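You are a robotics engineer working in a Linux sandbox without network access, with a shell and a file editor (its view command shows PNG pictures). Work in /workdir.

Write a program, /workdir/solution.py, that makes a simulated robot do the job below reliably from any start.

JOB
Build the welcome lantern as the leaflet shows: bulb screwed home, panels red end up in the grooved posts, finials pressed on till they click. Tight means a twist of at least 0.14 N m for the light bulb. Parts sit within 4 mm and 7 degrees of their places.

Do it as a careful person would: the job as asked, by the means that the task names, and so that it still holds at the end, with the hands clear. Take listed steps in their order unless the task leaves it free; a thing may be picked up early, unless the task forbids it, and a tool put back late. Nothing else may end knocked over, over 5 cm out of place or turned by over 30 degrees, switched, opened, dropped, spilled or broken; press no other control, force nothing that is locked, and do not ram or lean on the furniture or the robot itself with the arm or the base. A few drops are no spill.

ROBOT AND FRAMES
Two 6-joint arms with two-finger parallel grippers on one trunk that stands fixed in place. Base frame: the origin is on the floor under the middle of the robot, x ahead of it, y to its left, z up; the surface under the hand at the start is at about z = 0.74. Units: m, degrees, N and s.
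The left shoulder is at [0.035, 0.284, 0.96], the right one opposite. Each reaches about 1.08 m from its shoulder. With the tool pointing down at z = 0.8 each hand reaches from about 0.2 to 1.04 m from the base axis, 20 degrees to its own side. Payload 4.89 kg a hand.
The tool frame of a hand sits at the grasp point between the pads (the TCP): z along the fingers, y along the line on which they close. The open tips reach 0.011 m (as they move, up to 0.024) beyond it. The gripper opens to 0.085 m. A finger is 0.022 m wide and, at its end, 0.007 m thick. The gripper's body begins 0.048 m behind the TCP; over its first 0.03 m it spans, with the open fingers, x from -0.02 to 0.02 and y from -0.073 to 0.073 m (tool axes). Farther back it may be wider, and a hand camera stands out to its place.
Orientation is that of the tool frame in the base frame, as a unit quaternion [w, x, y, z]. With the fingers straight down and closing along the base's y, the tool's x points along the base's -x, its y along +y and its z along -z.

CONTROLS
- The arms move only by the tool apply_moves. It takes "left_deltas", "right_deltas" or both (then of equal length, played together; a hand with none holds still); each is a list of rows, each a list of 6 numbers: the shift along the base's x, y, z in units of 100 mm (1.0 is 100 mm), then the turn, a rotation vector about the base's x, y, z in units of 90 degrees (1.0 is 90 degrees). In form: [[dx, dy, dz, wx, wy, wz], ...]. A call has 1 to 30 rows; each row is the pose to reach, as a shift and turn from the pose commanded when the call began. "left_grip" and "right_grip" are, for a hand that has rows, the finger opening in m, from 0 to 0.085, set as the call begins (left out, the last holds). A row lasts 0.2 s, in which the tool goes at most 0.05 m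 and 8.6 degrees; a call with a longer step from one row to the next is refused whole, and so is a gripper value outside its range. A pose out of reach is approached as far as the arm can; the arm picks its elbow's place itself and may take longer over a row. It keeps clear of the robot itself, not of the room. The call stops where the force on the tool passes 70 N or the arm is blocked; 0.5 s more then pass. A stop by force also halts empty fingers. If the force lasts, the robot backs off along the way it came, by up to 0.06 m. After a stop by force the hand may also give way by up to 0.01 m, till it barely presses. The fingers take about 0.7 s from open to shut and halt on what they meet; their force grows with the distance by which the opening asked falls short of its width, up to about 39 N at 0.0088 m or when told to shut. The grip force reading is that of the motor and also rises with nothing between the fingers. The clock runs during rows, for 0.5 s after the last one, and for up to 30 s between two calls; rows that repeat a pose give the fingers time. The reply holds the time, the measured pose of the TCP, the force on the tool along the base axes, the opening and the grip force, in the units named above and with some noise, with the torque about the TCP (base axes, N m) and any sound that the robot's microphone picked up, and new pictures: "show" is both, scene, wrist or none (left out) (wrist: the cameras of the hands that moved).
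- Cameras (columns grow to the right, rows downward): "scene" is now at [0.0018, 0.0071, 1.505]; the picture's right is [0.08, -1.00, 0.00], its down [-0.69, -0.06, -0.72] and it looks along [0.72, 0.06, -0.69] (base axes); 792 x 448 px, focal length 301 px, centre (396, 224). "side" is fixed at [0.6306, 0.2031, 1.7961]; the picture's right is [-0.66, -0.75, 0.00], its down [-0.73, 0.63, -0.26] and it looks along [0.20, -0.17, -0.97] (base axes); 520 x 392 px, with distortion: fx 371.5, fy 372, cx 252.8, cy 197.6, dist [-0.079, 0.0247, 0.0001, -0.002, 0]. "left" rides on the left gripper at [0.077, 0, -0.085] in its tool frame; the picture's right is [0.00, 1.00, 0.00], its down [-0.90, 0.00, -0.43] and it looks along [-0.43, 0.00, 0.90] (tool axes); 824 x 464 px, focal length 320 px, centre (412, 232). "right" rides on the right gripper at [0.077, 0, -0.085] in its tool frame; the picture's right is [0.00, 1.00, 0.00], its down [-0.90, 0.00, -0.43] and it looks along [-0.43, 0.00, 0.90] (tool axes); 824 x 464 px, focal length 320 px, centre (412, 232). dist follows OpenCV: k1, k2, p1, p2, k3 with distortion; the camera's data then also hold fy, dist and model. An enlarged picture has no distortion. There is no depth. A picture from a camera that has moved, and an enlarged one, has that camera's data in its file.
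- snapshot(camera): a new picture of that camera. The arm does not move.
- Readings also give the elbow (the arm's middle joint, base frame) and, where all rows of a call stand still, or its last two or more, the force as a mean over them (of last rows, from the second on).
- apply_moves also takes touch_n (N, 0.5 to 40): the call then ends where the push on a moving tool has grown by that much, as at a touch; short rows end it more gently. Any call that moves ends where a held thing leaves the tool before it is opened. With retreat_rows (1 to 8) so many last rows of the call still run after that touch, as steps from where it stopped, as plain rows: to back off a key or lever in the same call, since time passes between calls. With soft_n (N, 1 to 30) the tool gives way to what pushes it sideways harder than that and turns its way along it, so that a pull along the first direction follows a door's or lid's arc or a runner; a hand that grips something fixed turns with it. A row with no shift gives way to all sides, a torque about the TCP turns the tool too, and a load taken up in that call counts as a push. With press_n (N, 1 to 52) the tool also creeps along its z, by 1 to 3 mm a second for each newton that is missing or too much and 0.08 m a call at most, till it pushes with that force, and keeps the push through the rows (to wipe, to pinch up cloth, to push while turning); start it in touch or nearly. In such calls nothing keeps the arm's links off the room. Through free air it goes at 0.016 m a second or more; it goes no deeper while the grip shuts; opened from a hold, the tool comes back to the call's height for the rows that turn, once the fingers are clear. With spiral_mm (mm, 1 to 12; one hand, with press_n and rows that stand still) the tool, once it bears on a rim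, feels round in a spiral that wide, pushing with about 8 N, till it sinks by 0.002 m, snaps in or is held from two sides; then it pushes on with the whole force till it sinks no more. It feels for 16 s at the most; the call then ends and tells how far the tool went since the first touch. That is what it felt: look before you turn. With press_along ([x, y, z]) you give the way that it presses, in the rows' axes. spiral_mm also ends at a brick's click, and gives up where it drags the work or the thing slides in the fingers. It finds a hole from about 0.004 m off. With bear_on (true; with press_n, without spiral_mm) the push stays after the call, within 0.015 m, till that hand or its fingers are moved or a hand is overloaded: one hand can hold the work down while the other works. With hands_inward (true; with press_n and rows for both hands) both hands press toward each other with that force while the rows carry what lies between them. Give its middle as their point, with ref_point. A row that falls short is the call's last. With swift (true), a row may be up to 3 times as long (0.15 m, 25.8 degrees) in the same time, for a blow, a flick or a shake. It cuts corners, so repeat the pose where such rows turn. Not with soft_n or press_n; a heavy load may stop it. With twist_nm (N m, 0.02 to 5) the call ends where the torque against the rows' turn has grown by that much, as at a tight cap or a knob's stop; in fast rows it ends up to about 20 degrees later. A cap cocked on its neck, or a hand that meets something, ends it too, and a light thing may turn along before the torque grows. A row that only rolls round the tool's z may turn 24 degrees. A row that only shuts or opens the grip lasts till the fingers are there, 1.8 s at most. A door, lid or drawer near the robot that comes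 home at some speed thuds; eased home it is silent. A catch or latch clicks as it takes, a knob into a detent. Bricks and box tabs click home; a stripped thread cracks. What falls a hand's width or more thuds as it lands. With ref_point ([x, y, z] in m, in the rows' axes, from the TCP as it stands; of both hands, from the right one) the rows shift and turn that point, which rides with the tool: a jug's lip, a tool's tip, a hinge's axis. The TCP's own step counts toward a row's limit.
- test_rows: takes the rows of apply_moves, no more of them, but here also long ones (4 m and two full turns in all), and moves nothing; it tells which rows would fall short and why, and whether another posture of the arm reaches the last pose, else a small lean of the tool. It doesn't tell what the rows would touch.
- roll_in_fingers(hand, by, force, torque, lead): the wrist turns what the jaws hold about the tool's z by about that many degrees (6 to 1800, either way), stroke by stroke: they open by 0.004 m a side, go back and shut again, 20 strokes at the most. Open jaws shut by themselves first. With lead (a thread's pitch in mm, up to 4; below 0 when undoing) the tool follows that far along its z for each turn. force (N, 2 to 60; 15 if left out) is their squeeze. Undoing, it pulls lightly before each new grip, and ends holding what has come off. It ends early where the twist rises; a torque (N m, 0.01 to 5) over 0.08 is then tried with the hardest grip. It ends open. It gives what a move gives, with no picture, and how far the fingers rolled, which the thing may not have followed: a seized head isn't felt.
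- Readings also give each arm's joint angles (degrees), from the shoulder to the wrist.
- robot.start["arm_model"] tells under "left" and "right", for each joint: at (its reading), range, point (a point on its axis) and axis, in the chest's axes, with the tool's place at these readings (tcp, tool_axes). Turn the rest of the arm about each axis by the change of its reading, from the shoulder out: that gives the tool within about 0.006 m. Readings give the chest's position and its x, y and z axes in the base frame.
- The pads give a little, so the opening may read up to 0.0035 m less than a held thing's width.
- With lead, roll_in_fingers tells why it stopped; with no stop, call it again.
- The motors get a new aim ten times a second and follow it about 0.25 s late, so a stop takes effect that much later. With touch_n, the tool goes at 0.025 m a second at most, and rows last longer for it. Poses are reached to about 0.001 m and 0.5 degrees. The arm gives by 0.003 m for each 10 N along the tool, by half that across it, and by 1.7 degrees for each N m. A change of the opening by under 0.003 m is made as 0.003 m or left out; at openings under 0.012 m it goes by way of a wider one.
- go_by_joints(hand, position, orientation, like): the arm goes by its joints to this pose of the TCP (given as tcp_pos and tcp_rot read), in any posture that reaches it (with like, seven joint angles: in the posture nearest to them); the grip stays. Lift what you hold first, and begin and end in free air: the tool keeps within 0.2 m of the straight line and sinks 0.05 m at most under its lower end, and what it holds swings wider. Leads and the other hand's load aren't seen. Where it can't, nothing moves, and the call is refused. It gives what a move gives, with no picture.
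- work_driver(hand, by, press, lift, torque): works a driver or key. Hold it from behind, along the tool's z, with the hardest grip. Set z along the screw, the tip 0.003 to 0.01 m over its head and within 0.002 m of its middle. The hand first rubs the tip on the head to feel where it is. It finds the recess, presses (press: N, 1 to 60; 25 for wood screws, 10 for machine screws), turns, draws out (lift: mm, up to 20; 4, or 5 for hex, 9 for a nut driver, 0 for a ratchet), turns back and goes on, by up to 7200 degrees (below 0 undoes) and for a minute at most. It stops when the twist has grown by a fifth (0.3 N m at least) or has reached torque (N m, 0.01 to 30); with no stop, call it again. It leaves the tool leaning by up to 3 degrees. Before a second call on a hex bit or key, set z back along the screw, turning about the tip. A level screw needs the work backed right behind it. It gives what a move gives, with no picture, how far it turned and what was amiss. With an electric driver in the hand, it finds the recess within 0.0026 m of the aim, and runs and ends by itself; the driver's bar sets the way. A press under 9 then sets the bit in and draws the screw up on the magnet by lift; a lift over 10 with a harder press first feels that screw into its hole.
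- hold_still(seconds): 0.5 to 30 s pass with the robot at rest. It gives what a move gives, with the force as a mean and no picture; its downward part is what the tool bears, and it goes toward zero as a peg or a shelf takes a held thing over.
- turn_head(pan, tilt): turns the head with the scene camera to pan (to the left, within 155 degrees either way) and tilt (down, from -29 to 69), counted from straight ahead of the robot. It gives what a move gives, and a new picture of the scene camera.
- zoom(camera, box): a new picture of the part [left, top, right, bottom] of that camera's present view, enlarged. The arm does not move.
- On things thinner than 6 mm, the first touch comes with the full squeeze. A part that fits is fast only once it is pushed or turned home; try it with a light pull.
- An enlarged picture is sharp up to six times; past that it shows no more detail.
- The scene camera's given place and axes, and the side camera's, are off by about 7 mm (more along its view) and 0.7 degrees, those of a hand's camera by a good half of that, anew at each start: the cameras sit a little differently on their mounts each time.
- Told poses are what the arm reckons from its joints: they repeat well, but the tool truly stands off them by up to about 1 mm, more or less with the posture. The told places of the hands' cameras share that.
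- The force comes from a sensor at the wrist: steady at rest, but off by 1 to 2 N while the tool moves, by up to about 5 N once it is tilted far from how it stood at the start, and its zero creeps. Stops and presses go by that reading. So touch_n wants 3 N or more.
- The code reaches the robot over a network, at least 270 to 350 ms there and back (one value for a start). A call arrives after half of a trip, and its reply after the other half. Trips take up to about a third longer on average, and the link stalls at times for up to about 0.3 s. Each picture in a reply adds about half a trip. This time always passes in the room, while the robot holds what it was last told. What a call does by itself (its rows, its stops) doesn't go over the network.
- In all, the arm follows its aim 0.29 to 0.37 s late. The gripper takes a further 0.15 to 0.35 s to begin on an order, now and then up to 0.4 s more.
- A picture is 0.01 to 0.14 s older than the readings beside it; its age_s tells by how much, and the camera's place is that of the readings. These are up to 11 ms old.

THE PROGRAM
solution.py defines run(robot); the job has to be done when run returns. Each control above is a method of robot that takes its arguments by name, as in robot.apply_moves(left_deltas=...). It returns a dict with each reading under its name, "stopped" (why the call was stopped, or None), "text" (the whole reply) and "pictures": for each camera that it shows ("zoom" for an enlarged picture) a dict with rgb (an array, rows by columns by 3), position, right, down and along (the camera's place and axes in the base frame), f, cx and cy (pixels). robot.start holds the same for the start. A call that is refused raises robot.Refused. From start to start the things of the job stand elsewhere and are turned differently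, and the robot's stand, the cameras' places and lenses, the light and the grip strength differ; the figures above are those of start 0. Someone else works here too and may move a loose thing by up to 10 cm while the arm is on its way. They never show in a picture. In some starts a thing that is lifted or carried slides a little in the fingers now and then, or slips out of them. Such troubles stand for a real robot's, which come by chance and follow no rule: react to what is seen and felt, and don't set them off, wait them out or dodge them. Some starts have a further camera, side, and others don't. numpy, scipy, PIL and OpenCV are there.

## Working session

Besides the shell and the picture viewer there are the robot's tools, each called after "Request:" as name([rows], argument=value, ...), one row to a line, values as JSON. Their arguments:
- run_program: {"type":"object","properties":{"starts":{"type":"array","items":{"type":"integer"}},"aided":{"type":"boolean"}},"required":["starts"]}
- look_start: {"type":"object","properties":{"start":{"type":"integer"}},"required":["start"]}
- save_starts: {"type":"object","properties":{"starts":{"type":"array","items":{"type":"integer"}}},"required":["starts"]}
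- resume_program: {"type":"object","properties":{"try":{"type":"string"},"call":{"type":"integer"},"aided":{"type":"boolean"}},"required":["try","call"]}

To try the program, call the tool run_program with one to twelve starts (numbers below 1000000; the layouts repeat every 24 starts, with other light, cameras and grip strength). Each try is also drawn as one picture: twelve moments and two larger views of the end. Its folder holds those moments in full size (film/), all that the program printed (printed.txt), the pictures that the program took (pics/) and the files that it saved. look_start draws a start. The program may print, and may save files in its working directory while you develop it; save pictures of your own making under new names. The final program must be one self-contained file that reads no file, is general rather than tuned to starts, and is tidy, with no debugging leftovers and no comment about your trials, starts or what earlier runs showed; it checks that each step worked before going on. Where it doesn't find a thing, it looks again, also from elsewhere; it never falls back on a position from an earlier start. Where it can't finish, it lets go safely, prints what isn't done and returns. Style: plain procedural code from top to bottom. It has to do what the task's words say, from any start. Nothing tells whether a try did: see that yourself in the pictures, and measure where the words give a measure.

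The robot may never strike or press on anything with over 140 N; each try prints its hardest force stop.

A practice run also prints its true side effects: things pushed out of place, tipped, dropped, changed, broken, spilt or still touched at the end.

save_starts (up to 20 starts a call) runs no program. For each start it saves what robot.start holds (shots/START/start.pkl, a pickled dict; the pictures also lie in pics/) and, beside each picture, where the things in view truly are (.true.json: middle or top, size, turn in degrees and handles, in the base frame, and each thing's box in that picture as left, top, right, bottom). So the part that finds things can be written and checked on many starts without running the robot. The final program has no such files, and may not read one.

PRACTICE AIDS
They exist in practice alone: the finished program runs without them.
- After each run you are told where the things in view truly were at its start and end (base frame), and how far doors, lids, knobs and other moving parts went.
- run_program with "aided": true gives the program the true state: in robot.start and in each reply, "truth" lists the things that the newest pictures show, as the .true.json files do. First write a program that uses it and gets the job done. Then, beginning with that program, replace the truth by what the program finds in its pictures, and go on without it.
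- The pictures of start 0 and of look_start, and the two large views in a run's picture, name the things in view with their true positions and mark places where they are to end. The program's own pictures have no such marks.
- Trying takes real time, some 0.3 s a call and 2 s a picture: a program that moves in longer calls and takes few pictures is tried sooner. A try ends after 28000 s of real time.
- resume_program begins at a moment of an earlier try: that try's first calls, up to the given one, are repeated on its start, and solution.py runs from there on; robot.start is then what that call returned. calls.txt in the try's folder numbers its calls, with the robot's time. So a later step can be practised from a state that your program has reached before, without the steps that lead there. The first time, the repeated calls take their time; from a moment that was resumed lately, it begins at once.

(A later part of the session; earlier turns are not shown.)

Request:
run_program(starts=[228,229,230,231,232,233,234,235,236,237,238,239])

```text
start 228: the program ran to its end; ended at 1883 s after 710 calls; force stops 0; side effects: none; picture: runs/062_start228/film.png
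truly, at the start (base frame, m): lantern base middle [0.789, -0.055, 0.768], turned -79.0 degrees; brass ring middle [0.983, -0.052, 0.747], turned -8.0 degrees; grooved post middle [0.891, 0.315, 0.828], turned -97.0 degrees; silk panel middle [0.872, -0.22, 0.809], turned 13.0 degrees; grooved post middle [0.885, 0.265, 0.828], turned -7.0 degrees; silk panel middle [0.883, -0.268, 0.809], turned 13.0 degrees; grooved post middle [0.879, 0.215, 0.828], turned -97.0 degrees; silk panel middle [0.894, -0.317, 0.809], turned 13.0 degrees; grooved post middle [0.873, 0.166, 0.828], turned 83.0 degrees; silk panel middle [0.904, -0.36, 0.809], turned 13.0 degrees; top frame middle [0.69, 0.288, 0.758], turned -107.0 degrees; light bulb middle [0.982, 0.207, 0.756], turned -107.0 degrees; brass finial middle [0.784, 0.065, 0.749], turned -80.0 degrees; brass finial middle [0.689, -0.235, 0.749], turned 166.0 degrees; brass finial middle [0.736, -0.269, 0.749], turned -105.0 degrees; brass finial middle [0.644, -0.226, 0.749], turned 76.0 degrees
truly, at the end (base frame, m): lantern base middle [0.71, 0.0, 0.768], turned -81.0 degrees; brass ring middle [0.711, 0.0, 0.777], turned -21.0 degrees; grooved post middle [0.664, -0.063, 0.836], turned 9.0 degrees; silk panel middle [0.718, -0.055, 0.834], turned 9.0 degrees; grooved post middle [0.756, 0.063, 0.836], turned -172.0 degrees; silk panel middle [0.701, 0.055, 0.834], turned 9.0 degrees; grooved post middle [0.773, -0.046, 0.836], turned 99.0 degrees; silk panel middle [0.655, -0.009, 0.834], turned 99.0 degrees; grooved post middle [0.647, 0.045, 0.836], turned -81.0 degrees; silk panel middle [0.764, 0.008, 0.834], turned 99.0 degrees; top frame middle [0.71, 0.0, 0.904], turned -81.0 degrees; light bulb middle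 [0.71, 0.0, 0.815], turned 141.0 degrees; brass finial middle [0.647, 0.045, 0.921], turned 161.0 degrees; brass finial middle [0.664, -0.063, 0.921], turned -126.0 degrees; brass finial middle [0.773, -0.046, 0.921], turned -23.0 degrees; brass finial middle [0.756, 0.063, 0.921], turned 177.0 degrees
post 3: the post slipped out of the fingers
finial 1: the finial slipped out of the fingers
The lantern is built.

start 229: the program ran to its end; ended at 1901 s after 721 calls; force stops 0; side effects: none; picture: runs/062_start229/film.png
truly, at the start (base frame, m): lantern base middle [0.881, 0.086, 0.768], turned -10.0 degrees; brass ring middle [0.689, -0.043, 0.747], turned -151.0 degrees; grooved post middle [0.951, 0.499, 0.828], turned -98.0 degrees; silk panel middle [0.911, -0.125, 0.809], turned 8.0 degrees; grooved post middle [0.945, 0.45, 0.828], turned -8.0 degrees; silk panel middle [0.919, -0.175, 0.809], turned 8.0 degrees; grooved post middle [0.938, 0.4, 0.828], turned -98.0 degrees; silk panel middle [0.926, -0.224, 0.809], turned 8.0 degrees; grooved post middle [0.931, 0.351, 0.828], turned 82.0 degrees; silk panel middle [0.932, -0.268, 0.809], turned 8.0 degrees; top frame middle [0.703, 0.332, 0.758], turned -78.0 degrees; light bulb middle [0.975, 0.26, 0.756], turned 60.0 degrees; brass finial middle [0.672, 0.142, 0.749], turned -116.0 degrees; brass finial middle [1.005, -0.013, 0.749], turned -122.0 degrees; brass finial middle [0.751, -0.214, 0.749], turned -10.0 degrees; brass finial middle [0.862, -0.37, 0.749], turned -99.0 degrees
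truly, at the end (base frame, m): lantern base middle [0.71, 0.001, 0.768], turned -12.0 degrees; brass ring middle [0.71, 0.0, 0.777], turned -137.0 degrees; grooved post middle [0.753, -0.064, 0.836], turned 78.0 degrees; silk panel middle [0.7, -0.054, 0.834], turned -11.0 degrees; grooved post middle [0.775, 0.043, 0.836], turned 168.0 degrees; silk panel middle [0.722, 0.055, 0.834], turned -12.0 degrees; grooved post middle [0.668, 0.066, 0.836], turned -101.0 degrees; silk panel middle [0.765, -0.01, 0.834], turned 78.0 degrees; grooved post middle [0.645, -0.042, 0.836], turned -13.0 degrees; silk panel middle [0.658, 0.012, 0.834], turned 78.0 degrees; top frame middle [0.711, 0.0, 0.904], turned -102.0 degrees; light bulb middle [0.71, 0.001, 0.815], turned 27.0 degrees; brass finial middle [0.775, 0.043, 0.921], turned 168.0 degrees; brass finial middle [0.645, -0.042, 0.921], turned 180.0 degrees; brass finial middle [0.668, 0.066, 0.921], turned -148.0 degrees; brass finial middle [0.753, -0.064, 0.921], turned -164.0 degrees
ring: the ring is not where it was seen
post 3: the post slid down to the fingertips
The lantern is built.

start 230: the program ran to its end; ended at 1758 s after 665 calls; force stops 0; side effects: none; picture: runs/062_start230/film.png
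truly, at the start (base frame, m): lantern base middle [0.857, 0.028, 0.768], turned 90.0 degrees; brass ring middle [0.67, -0.131, 0.747], turned 97.0 degrees; grooved post middle [0.971, 0.379, 0.828], turned -100.0 degrees; silk panel middle [0.889, -0.198, 0.809], turned 25.0 degrees; grooved post middle [0.962, 0.33, 0.828], turned -10.0 degrees; silk panel middle [0.91, -0.243, 0.809], turned 25.0 degrees; grooved post middle [0.954, 0.28, 0.828], turned -100.0 degrees; silk panel middle [0.931, -0.288, 0.809], turned 25.0 degrees; grooved post middle [0.946, 0.231, 0.828], turned 80.0 degrees; silk panel middle [0.949, -0.329, 0.809], turned 25.0 degrees; top frame middle [0.729, 0.309, 0.758], turned -89.0 degrees; light bulb middle [0.652, 0.11, 0.756], turned -165.0 degrees; brass finial middle [0.832, -0.088, 0.749], turned -107.0 degrees; brass finial middle [0.788, -0.165, 0.749], turned 47.0 degrees; brass finial middle [0.736, -0.175, 0.752], turned -109.0 degrees; brass finial middle [0.624, -0.317, 0.749], turned -103.0 degrees
truly, at the end (base frame, m): lantern base middle [0.71, 0.001, 0.768], turned 96.0 degrees; brass ring middle [0.71, 0.001, 0.777], turned 63.0 degrees; grooved post middle [0.65, 0.049, 0.836], turned -83.0 degrees; silk panel middle [0.716, -0.054, 0.834], turned 6.0 degrees; grooved post middle [0.759, 0.061, 0.836], turned -173.0 degrees; silk panel middle [0.704, 0.055, 0.834], turned 6.0 degrees; grooved post middle [0.771, -0.048, 0.836], turned 96.0 degrees; silk panel middle [0.656, -0.005, 0.834], turned 96.0 degrees; grooved post middle [0.662, -0.06, 0.836], turned 6.0 degrees; silk panel middle [0.765, 0.007, 0.834], turned 97.0 degrees; top frame middle [0.71, 0.001, 0.904], turned -83.0 degrees; light bulb middle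 [0.71, 0.001, 0.815], turned -163.0 degrees; brass finial middle [0.662, -0.06, 0.921], turned -159.0 degrees; brass finial middle [0.759, 0.061, 0.921], turned 177.0 degrees; brass finial middle [0.65, 0.049, 0.921], turned -37.0 degrees; brass finial middle [0.771, -0.048, 0.921], turned -159.0 degrees
finial 2: the finial is not where it was seen
The lantern is built.

start 231: the program ran to its end; ended at 2151 s after 778 calls; force stops 0; side effects: none; picture: runs/062_start231/film.png
truly, at the start (base frame, m): lantern base middle [0.805, 0.129, 0.768], turned -172.0 degrees; brass ring middle [0.652, 0.229, 0.747], turned 24.0 degrees; grooved post middle [0.866, 0.536, 0.828], turned -72.0 degrees; silk panel middle [0.814, -0.138, 0.809], turned 0.0 degrees; grooved post middle [0.881, 0.488, 0.828], turned 18.0 degrees; silk panel middle [0.814, -0.188, 0.809], turned 0.0 degrees; grooved post middle [0.897, 0.441, 0.828], turned -72.0 degrees; silk panel middle [0.814, -0.238, 0.809], turned 0.0 degrees; grooved post middle [0.912, 0.393, 0.828], turned 108.0 degrees; silk panel middle [0.814, -0.282, 0.809], turned 0.0 degrees; top frame middle [0.714, 0.392, 0.758], turned -82.0 degrees; light bulb middle [0.979, 0.24, 0.756], turned -81.0 degrees; brass finial middle [0.686, 0.159, 0.749], turned 69.0 degrees; brass finial middle [0.961, -0.033, 0.749], turned -116.0 degrees; brass finial middle [0.839, -0.052, 0.749], turned -91.0 degrees; brass finial middle [1.015, -0.138, 0.749], turned -79.0 degrees
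truly, at the end (base frame, m): lantern base middle [0.701, 0.0, 0.768], turned -174.0 degrees; brass ring middle [0.701, -0.001, 0.777], turned -10.0 degrees; grooved post middle [0.761, -0.049, 0.836], turned 97.0 degrees; silk panel middle [0.707, -0.054, 0.834], turned 7.0 degrees; grooved post middle [0.749, 0.06, 0.836], turned -175.0 degrees; silk panel middle [0.646, -0.007, 0.834], turned 96.0 degrees; grooved post middle [0.652, -0.061, 0.836], turned 6.0 degrees; silk panel middle [0.754, 0.005, 0.834], turned 96.0 degrees; grooved post middle [0.64, 0.048, 0.836], turned -83.0 degrees; silk panel middle [0.695, 0.054, 0.834], turned 6.0 degrees; top frame middle [0.701, -0.001, 0.904], turned -83.0 degrees; light bulb middle [0.701, 0.0, 0.815], turned -125.0 degrees; brass finial middle [0.761, -0.049, 0.921], turned 172.0 degrees; brass finial middle [0.652, -0.061, 0.921], turned 6.0 degrees; brass finial middle [0.64, 0.048, 0.921], turned 142.0 degrees; brass finial middle [0.749, 0.06, 0.921], turned 91.0 degrees
post 2: no free way for the right hand
finial 2: the finial slipped out of the fingers
finial 2: the finial slipped out of the fingers
finial 3: the finial slipped out of the fingers
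The lantern is built.

start 232: the program ran to its end; ended at 2309 s after 873 calls; force stops 0; side effects: none; picture: runs/062_start232/film.png
truly, at the start (base frame, m): lantern base middle [0.782, 0.05, 0.768], turned -115.0 degrees; brass ring middle [0.697, -0.106, 0.747], turned 103.0 degrees; grooved post middle [0.936, 0.435, 0.828], turned -84.0 degrees; silk panel middle [0.926, -0.154, 0.809], turned -25.0 degrees; grooved post middle [0.941, 0.385, 0.828], turned 6.0 degrees; silk panel middle [0.906, -0.2, 0.809], turned -25.0 degrees; grooved post middle [0.946, 0.336, 0.828], turned -84.0 degrees; silk panel middle [0.885, -0.245, 0.809], turned -25.0 degrees; grooved post middle [0.952, 0.286, 0.828], turned 96.0 degrees; silk panel middle [0.866, -0.285, 0.809], turned -25.0 degrees; top frame middle [0.798, 0.282, 0.758], turned -94.0 degrees; light bulb middle [0.947, 0.031, 0.756], turned 113.0 degrees; brass finial middle [0.599, 0.102, 0.749], turned -146.0 degrees; brass finial middle [0.631, -0.013, 0.749], turned -2.0 degrees; brass finial middle [0.622, -0.247, 0.752], turned -106.0 degrees; brass finial middle [0.685, -0.219, 0.749], turned 9.0 degrees
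truly, at the end (base frame, m): lantern base middle [0.71, -0.001, 0.768], turned -116.0 degrees; brass ring middle [0.711, -0.001, 0.777], turned 102.0 degrees; grooved post middle [0.637, -0.026, 0.836], turned -26.0 degrees; silk panel middle [0.661, 0.024, 0.834], turned 64.0 degrees; grooved post middle [0.686, 0.073, 0.836], turned -118.0 degrees; silk panel middle [0.686, -0.05, 0.834], turned -27.0 degrees; grooved post middle [0.785, 0.024, 0.836], turned 154.0 degrees; silk panel middle [0.759, -0.025, 0.834], turned 63.0 degrees; grooved post middle [0.735, -0.075, 0.836], turned 64.0 degrees; silk panel middle [0.736, 0.048, 0.834], turned -26.0 degrees; top frame middle [0.71, -0.002, 0.904], turned -116.0 degrees; light bulb middle [0.71, -0.001, 0.815], turned 30.0 degrees; brass finial middle [0.785, 0.024, 0.921], turned -18.0 degrees; brass finial middle [0.686, 0.073, 0.921], turned 66.0 degrees; brass finial middle [0.735, -0.075, 0.921], turned -91.0 degrees; brass finial middle [0.637, -0.026, 0.921], turned -15.0 degrees
base: the finial is not where it was seen
post 4: the arms are in each other's way
frame: the frame slipped out of the fingers
finial 4: the finial does not sit in its place
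The lantern is built.

start 233: the program ran to its end; ended at 1700 s after 676 calls; force stops 0; side effects: none; picture: runs/062_start233/film.png
truly, at the start (base frame, m): lantern base middle [0.822, 0.046, 0.768], turned 86.0 degrees; brass ring middle [0.654, -0.076, 0.747], turned -93.0 degrees; grooved post middle [0.874, 0.377, 0.828], turned -85.0 degrees; silk panel middle [0.926, -0.155, 0.809], turned -4.0 degrees; grooved post middle [0.878, 0.327, 0.828], turned 5.0 degrees; silk panel middle [0.923, -0.205, 0.809], turned -4.0 degrees; grooved post middle [0.882, 0.278, 0.828], turned -85.0 degrees; silk panel middle [0.92, -0.255, 0.809], turned -4.0 degrees; grooved post middle [0.886, 0.228, 0.828], turned 95.0 degrees; silk panel middle [0.917, -0.299, 0.809], turned -4.0 degrees; top frame middle [0.689, 0.281, 0.758], turned -111.0 degrees; light bulb middle [0.985, 0.118, 0.756], turned -86.0 degrees; brass finial middle [0.699, -0.011, 0.749], turned -43.0 degrees; brass finial middle [0.932, -0.064, 0.749], turned 33.0 degrees; brass finial middle [0.783, -0.214, 0.749], turned 13.0 degrees; brass finial middle [0.813, -0.315, 0.749], turned -154.0 degrees
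truly, at the end (base frame, m): lantern base middle [0.706, -0.003, 0.768], turned 83.0 degrees; brass ring middle [0.707, -0.003, 0.777], turned -88.0 degrees; grooved post middle [0.754, -0.064, 0.836], turned 84.0 degrees; silk panel middle [0.7, -0.057, 0.834], turned -7.0 degrees; grooved post middle [0.658, 0.058, 0.836], turned -97.0 degrees; silk panel middle [0.713, 0.051, 0.834], turned -7.0 degrees; grooved post middle [0.767, 0.045, 0.836], turned 174.0 degrees; silk panel middle [0.761, -0.009, 0.834], turned 83.0 degrees; grooved post middle [0.646, -0.052, 0.836], turned -7.0 degrees; silk panel middle [0.652, 0.003, 0.834], turned 83.0 degrees; top frame middle [0.707, -0.003, 0.904], turned -97.0 degrees; light bulb middle [0.706, -0.003, 0.815], turned 162.0 degrees; brass finial middle [0.658, 0.058, 0.921], turned -3.0 degrees; brass finial middle [0.767, 0.045, 0.921], turned -156.0 degrees; brass finial middle [0.646, -0.052, 0.921], turned -36.0 degrees; brass finial middle [0.754, -0.064, 0.921], turned -161.0 degrees
post 1: the post slipped out of the fingers
The lantern is built.

start 234: the program ran to its end; ended at 1820 s after 707 calls; force stops 0; side effects: none; picture: runs/062_start234/film.png
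truly, at the start (base frame, m): lantern base middle [0.791, 0.049, 0.768], turned -87.0 degrees; brass ring middle [0.642, 0.198, 0.747], turned -83.0 degrees; grooved post middle [0.952, 0.477, 0.828], turned -115.0 degrees; silk panel middle [0.884, -0.094, 0.809], turned 3.0 degrees; grooved post middle [0.931, 0.432, 0.828], turned -25.0 degrees; silk panel middle [0.886, -0.144, 0.809], turned 3.0 degrees; grooved post middle [0.91, 0.386, 0.828], turned -115.0 degrees; silk panel middle [0.889, -0.194, 0.809], turned 3.0 degrees; grooved post middle [0.889, 0.341, 0.828], turned 65.0 degrees; silk panel middle [0.891, -0.238, 0.809], turned 3.0 degrees; top frame middle [0.722, 0.344, 0.758], turned -87.0 degrees; light bulb middle [0.94, 0.125, 0.756], turned -117.0 degrees; brass finial middle [0.734, -0.12, 0.749], turned -65.0 degrees; brass finial middle [0.647, -0.011, 0.749], turned -68.0 degrees; brass finial middle [0.682, -0.195, 0.752], turned -104.0 degrees; brass finial middle [0.647, -0.303, 0.749], turned -80.0 degrees
truly, at the end (base frame, m): lantern base middle [0.71, 0.0, 0.768], turned -83.0 degrees; brass ring middle [0.711, 0.0, 0.777], turned -81.0 degrees; grooved post middle [0.771, -0.047, 0.836], turned 97.0 degrees; silk panel middle [0.704, 0.056, 0.834], turned 7.0 degrees; grooved post middle [0.758, 0.061, 0.836], turned -174.0 degrees; silk panel middle [0.716, -0.055, 0.834], turned 7.0 degrees; grooved post middle [0.649, 0.049, 0.836], turned -83.0 degrees; silk panel middle [0.656, -0.006, 0.834], turned 97.0 degrees; grooved post middle [0.662, -0.06, 0.836], turned 7.0 degrees; silk panel middle [0.765, 0.007, 0.834], turned 97.0 degrees; top frame middle [0.71, 0.001, 0.904], turned -84.0 degrees; light bulb middle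 [0.71, 0.0, 0.815], turned -125.0 degrees; brass finial middle [0.663, -0.06, 0.921], turned -151.0 degrees; brass finial middle [0.649, 0.049, 0.921], turned -21.0 degrees; brass finial middle [0.771, -0.047, 0.921], turned -105.0 degrees; brass finial middle [0.758, 0.061, 0.921], turned -93.0 degrees
finial 4: the finial slipped out of the fingers
The lantern is built.

start 235: the program ran to its end; ended at 1594 s after 670 calls; force stops 0; side effects: none; picture: runs/062_start235/film.png
truly, at the start (base frame, m): lantern base middle [0.875, 0.046, 0.768], turned -95.0 degrees; brass ring middle [0.729, 0.107, 0.747], turned 138.0 degrees; grooved post middle [0.91, 0.5, 0.828], turned -98.0 degrees; silk panel middle [0.798, -0.096, 0.809], turned 9.0 degrees; grooved post middle [0.903, 0.45, 0.828], turned -8.0 degrees; silk panel middle [0.806, -0.145, 0.809], turned 9.0 degrees; grooved post middle [0.896, 0.401, 0.828], turned -98.0 degrees; silk panel middle [0.814, -0.195, 0.809], turned 9.0 degrees; grooved post middle [0.89, 0.351, 0.828], turned 82.0 degrees; silk panel middle [0.82, -0.239, 0.809], turned 9.0 degrees; top frame middle [0.725, 0.417, 0.758], turned -64.0 degrees; light bulb middle [0.915, 0.218, 0.756], turned 119.0 degrees; brass finial middle [0.699, -0.127, 0.749], turned 15.0 degrees; brass finial middle [0.717, -0.008, 0.749], turned -24.0 degrees; brass finial middle [0.619, -0.135, 0.752], turned -65.0 degrees; brass finial middle [0.744, -0.317, 0.749], turned 131.0 degrees
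truly, at the end (base frame, m): lantern base middle [0.709, 0.038, 0.768], turned -96.0 degrees; brass ring middle [0.709, 0.037, 0.777], turned 158.0 degrees; grooved post middle [0.757, -0.023, 0.836], turned 84.0 degrees; silk panel middle [0.654, 0.044, 0.834], turned 84.0 degrees; grooved post middle [0.66, 0.098, 0.836], turned -96.0 degrees; silk panel middle [0.703, -0.017, 0.834], turned -6.0 degrees; grooved post middle [0.77, 0.086, 0.836], turned 173.0 degrees; silk panel middle [0.763, 0.031, 0.834], turned 84.0 degrees; grooved post middle [0.648, -0.011, 0.836], turned -6.0 degrees; silk panel middle [0.715, 0.093, 0.834], turned -7.0 degrees; top frame middle [0.709, 0.038, 0.904], turned -96.0 degrees; light bulb middle [0.709, 0.038, 0.815], turned -176.0 degrees; brass finial middle [0.648, -0.011, 0.921], turned -18.0 degrees; brass finial middle [0.66, 0.098, 0.921], turned 119.0 degrees; brass finial middle [0.757, -0.023, 0.921], turned -57.0 degrees; brass finial middle [0.77, 0.086, 0.921], turned -148.0 degrees
The lantern is built.

start 236: the program ran to its end; ended at 1581 s after 627 calls; force stops 0; side effects: none; picture: runs/062_start236/film.png
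truly, at the start (base frame, m): lantern base middle [0.838, 0.049, 0.768], turned 174.0 degrees; brass ring middle [0.683, -0.268, 0.747], turned -63.0 degrees; grooved post middle [0.956, 0.448, 0.828], turned -116.0 degrees; silk panel middle [0.912, -0.128, 0.809], turned 6.0 degrees; grooved post middle [0.934, 0.403, 0.828], turned -26.0 degrees; silk panel middle [0.918, -0.178, 0.809], turned 6.0 degrees; grooved post middle [0.912, 0.358, 0.828], turned -116.0 degrees; silk panel middle [0.923, -0.227, 0.809], turned 6.0 degrees; grooved post middle [0.89, 0.313, 0.828], turned 64.0 degrees; silk panel middle [0.928, -0.272, 0.809], turned 6.0 degrees; top frame middle [0.678, 0.317, 0.758], turned -86.0 degrees; light bulb middle [0.701, 0.179, 0.756], turned 83.0 degrees; brass finial middle [0.653, 0.086, 0.749], turned 127.0 degrees; brass finial middle [0.712, -0.082, 0.749], turned 40.0 degrees; brass finial middle [0.669, -0.2, 0.749], turned -28.0 degrees; brass finial middle [0.688, -0.369, 0.749], turned 114.0 degrees
truly, at the end (base frame, m): lantern base middle [0.71, 0.0, 0.768], turned 173.0 degrees; brass ring middle [0.71, 0.0, 0.777], turned -52.0 degrees; grooved post middle [0.759, -0.061, 0.836], turned 84.0 degrees; silk panel middle [0.705, -0.054, 0.834], turned -6.0 degrees; grooved post middle [0.771, 0.048, 0.836], turned 173.0 degrees; silk panel middle [0.717, 0.054, 0.834], turned -7.0 degrees; grooved post middle [0.662, 0.061, 0.836], turned -96.0 degrees; silk panel middle [0.765, -0.006, 0.834], turned 84.0 degrees; grooved post middle [0.65, -0.048, 0.836], turned -7.0 degrees; silk panel middle [0.656, 0.007, 0.834], turned 83.0 degrees; top frame middle [0.71, 0.0, 0.904], turned -96.0 degrees; light bulb middle [0.71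, 0.0, 0.815], turned 173.0 degrees; brass finial middle [0.662, 0.061, 0.921], turned -174.0 degrees; brass finial middle [0.771, 0.048, 0.921], turned 36.0 degrees; brass finial middle [0.65, -0.048, 0.921], turned -142.0 degrees; brass finial middle [0.759, -0.061, 0.921], turned -157.0 degrees
The lantern is built.

start 237: the program ran to its end; ended at 1665 s after 627 calls; force stops 0; side effects: none; picture: runs/062_start237/film.png
truly, at the start (base frame, m): lantern base middle [0.858, 0.078, 0.768], turned 174.0 degrees; brass ring middle [0.716, 0.032, 0.747], turned -93.0 degrees; grooved post middle [0.959, 0.408, 0.828], turned -103.0 degrees; silk panel middle [0.915, -0.144, 0.809], turned 10.0 degrees; grooved post middle [0.947, 0.359, 0.828], turned -13.0 degrees; silk panel middle [0.923, -0.194, 0.809], turned 10.0 degrees; grooved post middle [0.936, 0.31, 0.828], turned -103.0 degrees; silk panel middle [0.932, -0.243, 0.809], turned 10.0 degrees; grooved post middle [0.925, 0.262, 0.828], turned 77.0 degrees; silk panel middle [0.939, -0.287, 0.809], turned 10.0 degrees; top frame middle [0.707, 0.301, 0.758], turned -96.0 degrees; light bulb middle [0.73, 0.161, 0.756], turned 69.0 degrees; brass finial middle [0.815, -0.089, 0.749], turned 33.0 degrees; brass finial middle [0.652, 0.0, 0.749], turned 7.0 degrees; brass finial middle [0.703, -0.162, 0.749], turned 83.0 degrees; brass finial middle [0.767, -0.336, 0.749], turned -3.0 degrees
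truly, at the end (base frame, m): lantern base middle [0.709, 0.0, 0.768], turned 173.0 degrees; brass ring middle [0.71, 0.0, 0.777], turned -52.0 degrees; grooved post middle [0.648, -0.048, 0.836], turned -7.0 degrees; silk panel middle [0.703, -0.055, 0.834], turned -7.0 degrees; grooved post middle [0.661, 0.061, 0.836], turned -96.0 degrees; silk panel middle [0.716, 0.054, 0.834], turned -7.0 degrees; grooved post middle [0.77, 0.047, 0.836], turned 173.0 degrees; silk panel middle [0.655, 0.007, 0.834], turned 83.0 degrees; grooved post middle [0.757, -0.062, 0.836], turned 83.0 degrees; silk panel middle [0.763, -0.007, 0.834], turned 83.0 degrees; top frame middle [0.709, 0.0, 0.904], turned -97.0 degrees; light bulb middle [0.709, 0.0, 0.815], turned 157.0 degrees; brass finial middle [0.648, -0.048, 0.921], turned -172.0 degrees; brass finial middle [0.757, -0.062, 0.921], turned 39.0 degrees; brass finial middle [0.77, 0.047, 0.921], turned -156.0 degrees; brass finial middle [0.661, 0.061, 0.921], turned -38.0 degrees
The lantern is built.

start 238: the program ran to its end; ended at 1561 s after 600 calls; force stops 0; side effects: none; picture: runs/062_start238/film.png
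truly, at the start (base frame, m): lantern base middle [0.776, 0.069, 0.768], turned 106.0 degrees; brass ring middle [0.727, -0.107, 0.747], turned 4.0 degrees; grooved post middle [0.937, 0.417, 0.828], turned -91.0 degrees; silk panel middle [0.865, -0.193, 0.809], turned 24.0 degrees; grooved post middle [0.936, 0.367, 0.828], turned -1.0 degrees; silk panel middle [0.886, -0.239, 0.809], turned 24.0 degrees; grooved post middle [0.935, 0.317, 0.828], turned -91.0 degrees; silk panel middle [0.906, -0.285, 0.809], turned 24.0 degrees; grooved post middle [0.934, 0.267, 0.828], turned 89.0 degrees; silk panel middle [0.924, -0.325, 0.809], turned 24.0 degrees; top frame middle [0.736, 0.331, 0.758], turned -77.0 degrees; light bulb middle [0.947, 0.102, 0.756], turned -35.0 degrees; brass finial middle [0.648, -0.154, 0.749], turned 61.0 degrees; brass finial middle [0.81, -0.054, 0.749], turned -6.0 degrees; brass finial middle [0.681, -0.261, 0.752], turned -107.0 degrees; brass finial middle [0.623, -0.383, 0.749], turned -179.0 degrees
truly, at the end (base frame, m): lantern base middle [0.709, 0.0, 0.768], turned 96.0 degrees; brass ring middle [0.709, 0.0, 0.777], turned -10.0 degrees; grooved post middle [0.661, -0.06, 0.836], turned 6.0 degrees; silk panel middle [0.715, -0.054, 0.834], turned 6.0 degrees; grooved post middle [0.77, -0.049, 0.836], turned 96.0 degrees; silk panel middle [0.704, 0.055, 0.834], turned 6.0 degrees; grooved post middle [0.759, 0.06, 0.836], turned -174.0 degrees; silk panel middle [0.656, -0.006, 0.834], turned 96.0 degrees; grooved post middle [0.649, 0.049, 0.836], turned -83.0 degrees; silk panel middle [0.764, 0.005, 0.834], turned 96.0 degrees; top frame middle [0.71, -0.001, 0.904], turned -85.0 degrees; light bulb middle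 [0.709, 0.0, 0.815], turned -170.0 degrees; brass finial middle [0.661, -0.06, 0.921], turned -127.0 degrees; brass finial middle [0.649, 0.049, 0.921], turned 124.0 degrees; brass finial middle [0.77, -0.049, 0.921], turned -93.0 degrees; brass finial middle [0.759, 0.06, 0.921], turned -160.0 degrees
The lantern is built.

start 239: the program ran to its end; ended at 1637 s after 646 calls; force stops 0; side effects: none; picture: runs/062_start239/film.png
truly, at the start (base frame, m): lantern base middle [0.762, -0.002, 0.768], turned -49.0 degrees; brass ring middle [0.666, -0.202, 0.747], turned -12.0 degrees; grooved post middle [0.97, 0.371, 0.828], turned -104.0 degrees; silk panel middle [0.916, -0.273, 0.809], turned 4.0 degrees; grooved post middle [0.958, 0.323, 0.828], turned -14.0 degrees; silk panel middle [0.92, -0.323, 0.809], turned 4.0 degrees; grooved post middle [0.947, 0.274, 0.828], turned -104.0 degrees; silk panel middle [0.923, -0.373, 0.809], turned 4.0 degrees; grooved post middle [0.935, 0.225, 0.828], turned 76.0 degrees; silk panel middle [0.926, -0.417, 0.809], turned 4.0 degrees; top frame middle [0.677, 0.246, 0.758], turned -98.0 degrees; light bulb middle [0.987, 0.144, 0.756], turned 134.0 degrees; brass finial middle [0.872, -0.189, 0.749], turned 164.0 degrees; brass finial middle [0.738, -0.152, 0.749], turned -74.0 degrees; brass finial middle [0.638, -0.271, 0.752], turned -61.0 degrees; brass finial middle [0.708, -0.463, 0.749], turned 2.0 degrees
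truly, at the end (base frame, m): lantern base middle [0.711, 0.0, 0.768], turned -54.0 degrees; brass ring middle [0.71, 0.0, 0.777], turned -28.0 degrees; grooved post middle [0.634, 0.011, 0.836], turned -53.0 degrees; silk panel middle [0.678, 0.045, 0.834], turned 37.0 degrees; grooved post middle [0.722, 0.077, 0.836], turned -144.0 degrees; silk panel middle [0.743, -0.045, 0.834], turned 37.0 degrees; grooved post middle [0.788, -0.011, 0.836], turned 127.0 degrees; silk panel middle [0.666, -0.033, 0.834], turned -53.0 degrees; grooved post middle [0.699, -0.077, 0.836], turned 36.0 degrees; silk panel middle [0.755, 0.033, 0.834], turned -53.0 degrees; top frame middle [0.711, 0.0, 0.904], turned -144.0 degrees; light bulb middle [0.711, 0.0, 0.815], turned 153.0 degrees; brass finial middle [0.699, -0.077, 0.921], turned 174.0 degrees; brass finial middle [0.634, 0.011, 0.921], turned 158.0 degrees; brass finial middle [0.722, 0.077, 0.921], turned -39.0 degrees; brass finial middle [0.788, -0.011, 0.921], turned -159.0 degrees
The lantern is built.
```

```bash
cd /workdir && cat dev/ends.py && python3 dev/ends.py 062
```

```text
import cv2, numpy as np, glob, sys
ims=[]
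for d in sorted(glob.glob('/workdir/runs/%s_start*'%sys.argv[1])):
    im=cv2.imread(sorted(glob.glob(d+'/film/*.png'))[-1]); h,w=im.shape[:2]
    b,g,r=im.astype(int).transpose(2,0,1)
    m=((b>g+35)&(b>r+35)&(g<80)).astype(np.float32); m[:int(.4*h)]=0; m[:,:int(.3*w)]=0; m[:,int(.7*w):]=0
    y,x=np.unravel_index(cv2.GaussianBlur(m,(0,0),12).argmax(),m.shape); s=h//8
    c=cv2.resize(im[y-s-s//4:y+s-s//4,x-s:x+s],(260,260),interpolation=cv2.INTER_CUBIC)
    cv2.putText(c,d.split('start')[-1],(4,18),0,.6,(0,0,0),2); ims.append(c)
cv2.imwrite('/tmp/m.png',np.vstack([np.hstack(ims[:6]),np.hstack(ims[6:])]))
```

View /tmp/m.png

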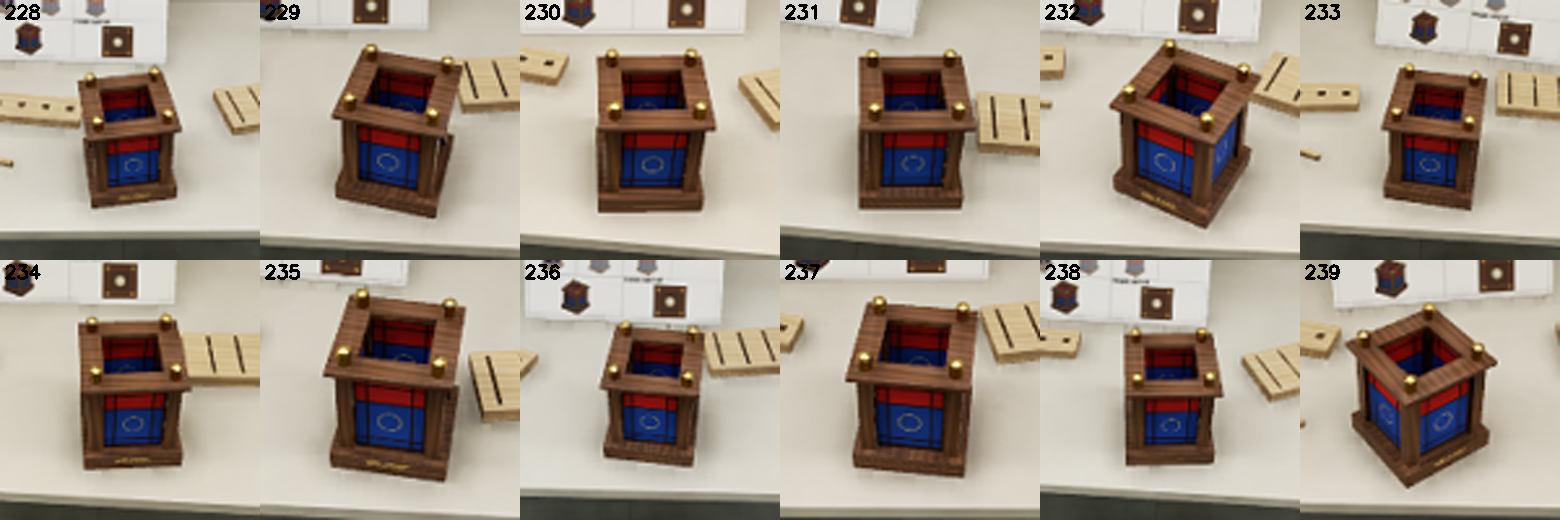

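```bash
cd /workdir && ls runs/062_start228; for d in runs/062_start*; do echo "== $d"; grep -i "roll_in_fingers" $d/calls.txt | tail -1 | cut -c1-330; grep -ci "click\|snap\b" $d/calls.txt; grep -ci "thud" $d/calls.txt; done; cmp solution.py /tmp/solution_062.py && echo same
```

```text
calls.txt
film
film.png
pics
printed.txt
solution.py
== runs/062_start228
155 526.0 s roll_in_fingers
0
0
== runs/062_start229
194 652.2 s roll_in_fingers
0
0
== runs/062_start230
145 493.3 s roll_in_fingers
0
0
== runs/062_start231
153 528.8 s roll_in_fingers
0
0
== runs/062_start232
217 712.9 s roll_in_fingers
0
0
== runs/062_start233
174 541.6 s roll_in_fingers
0
0
== runs/062_start234
199 635.2 s roll_in_fingers
0
0
== runs/062_start235
166 528.4 s roll_in_fingers
0
0
== runs/062_start236
165 537.0 s roll_in_fingers
0
0
== runs/062_start237
167 553.6 s roll_in_fingers
0
0
== runs/062_start238
170 555.6 s roll_in_fingers
0
0
== runs/062_start239
155 512.8 s roll_in_fingers
0
0
same
```

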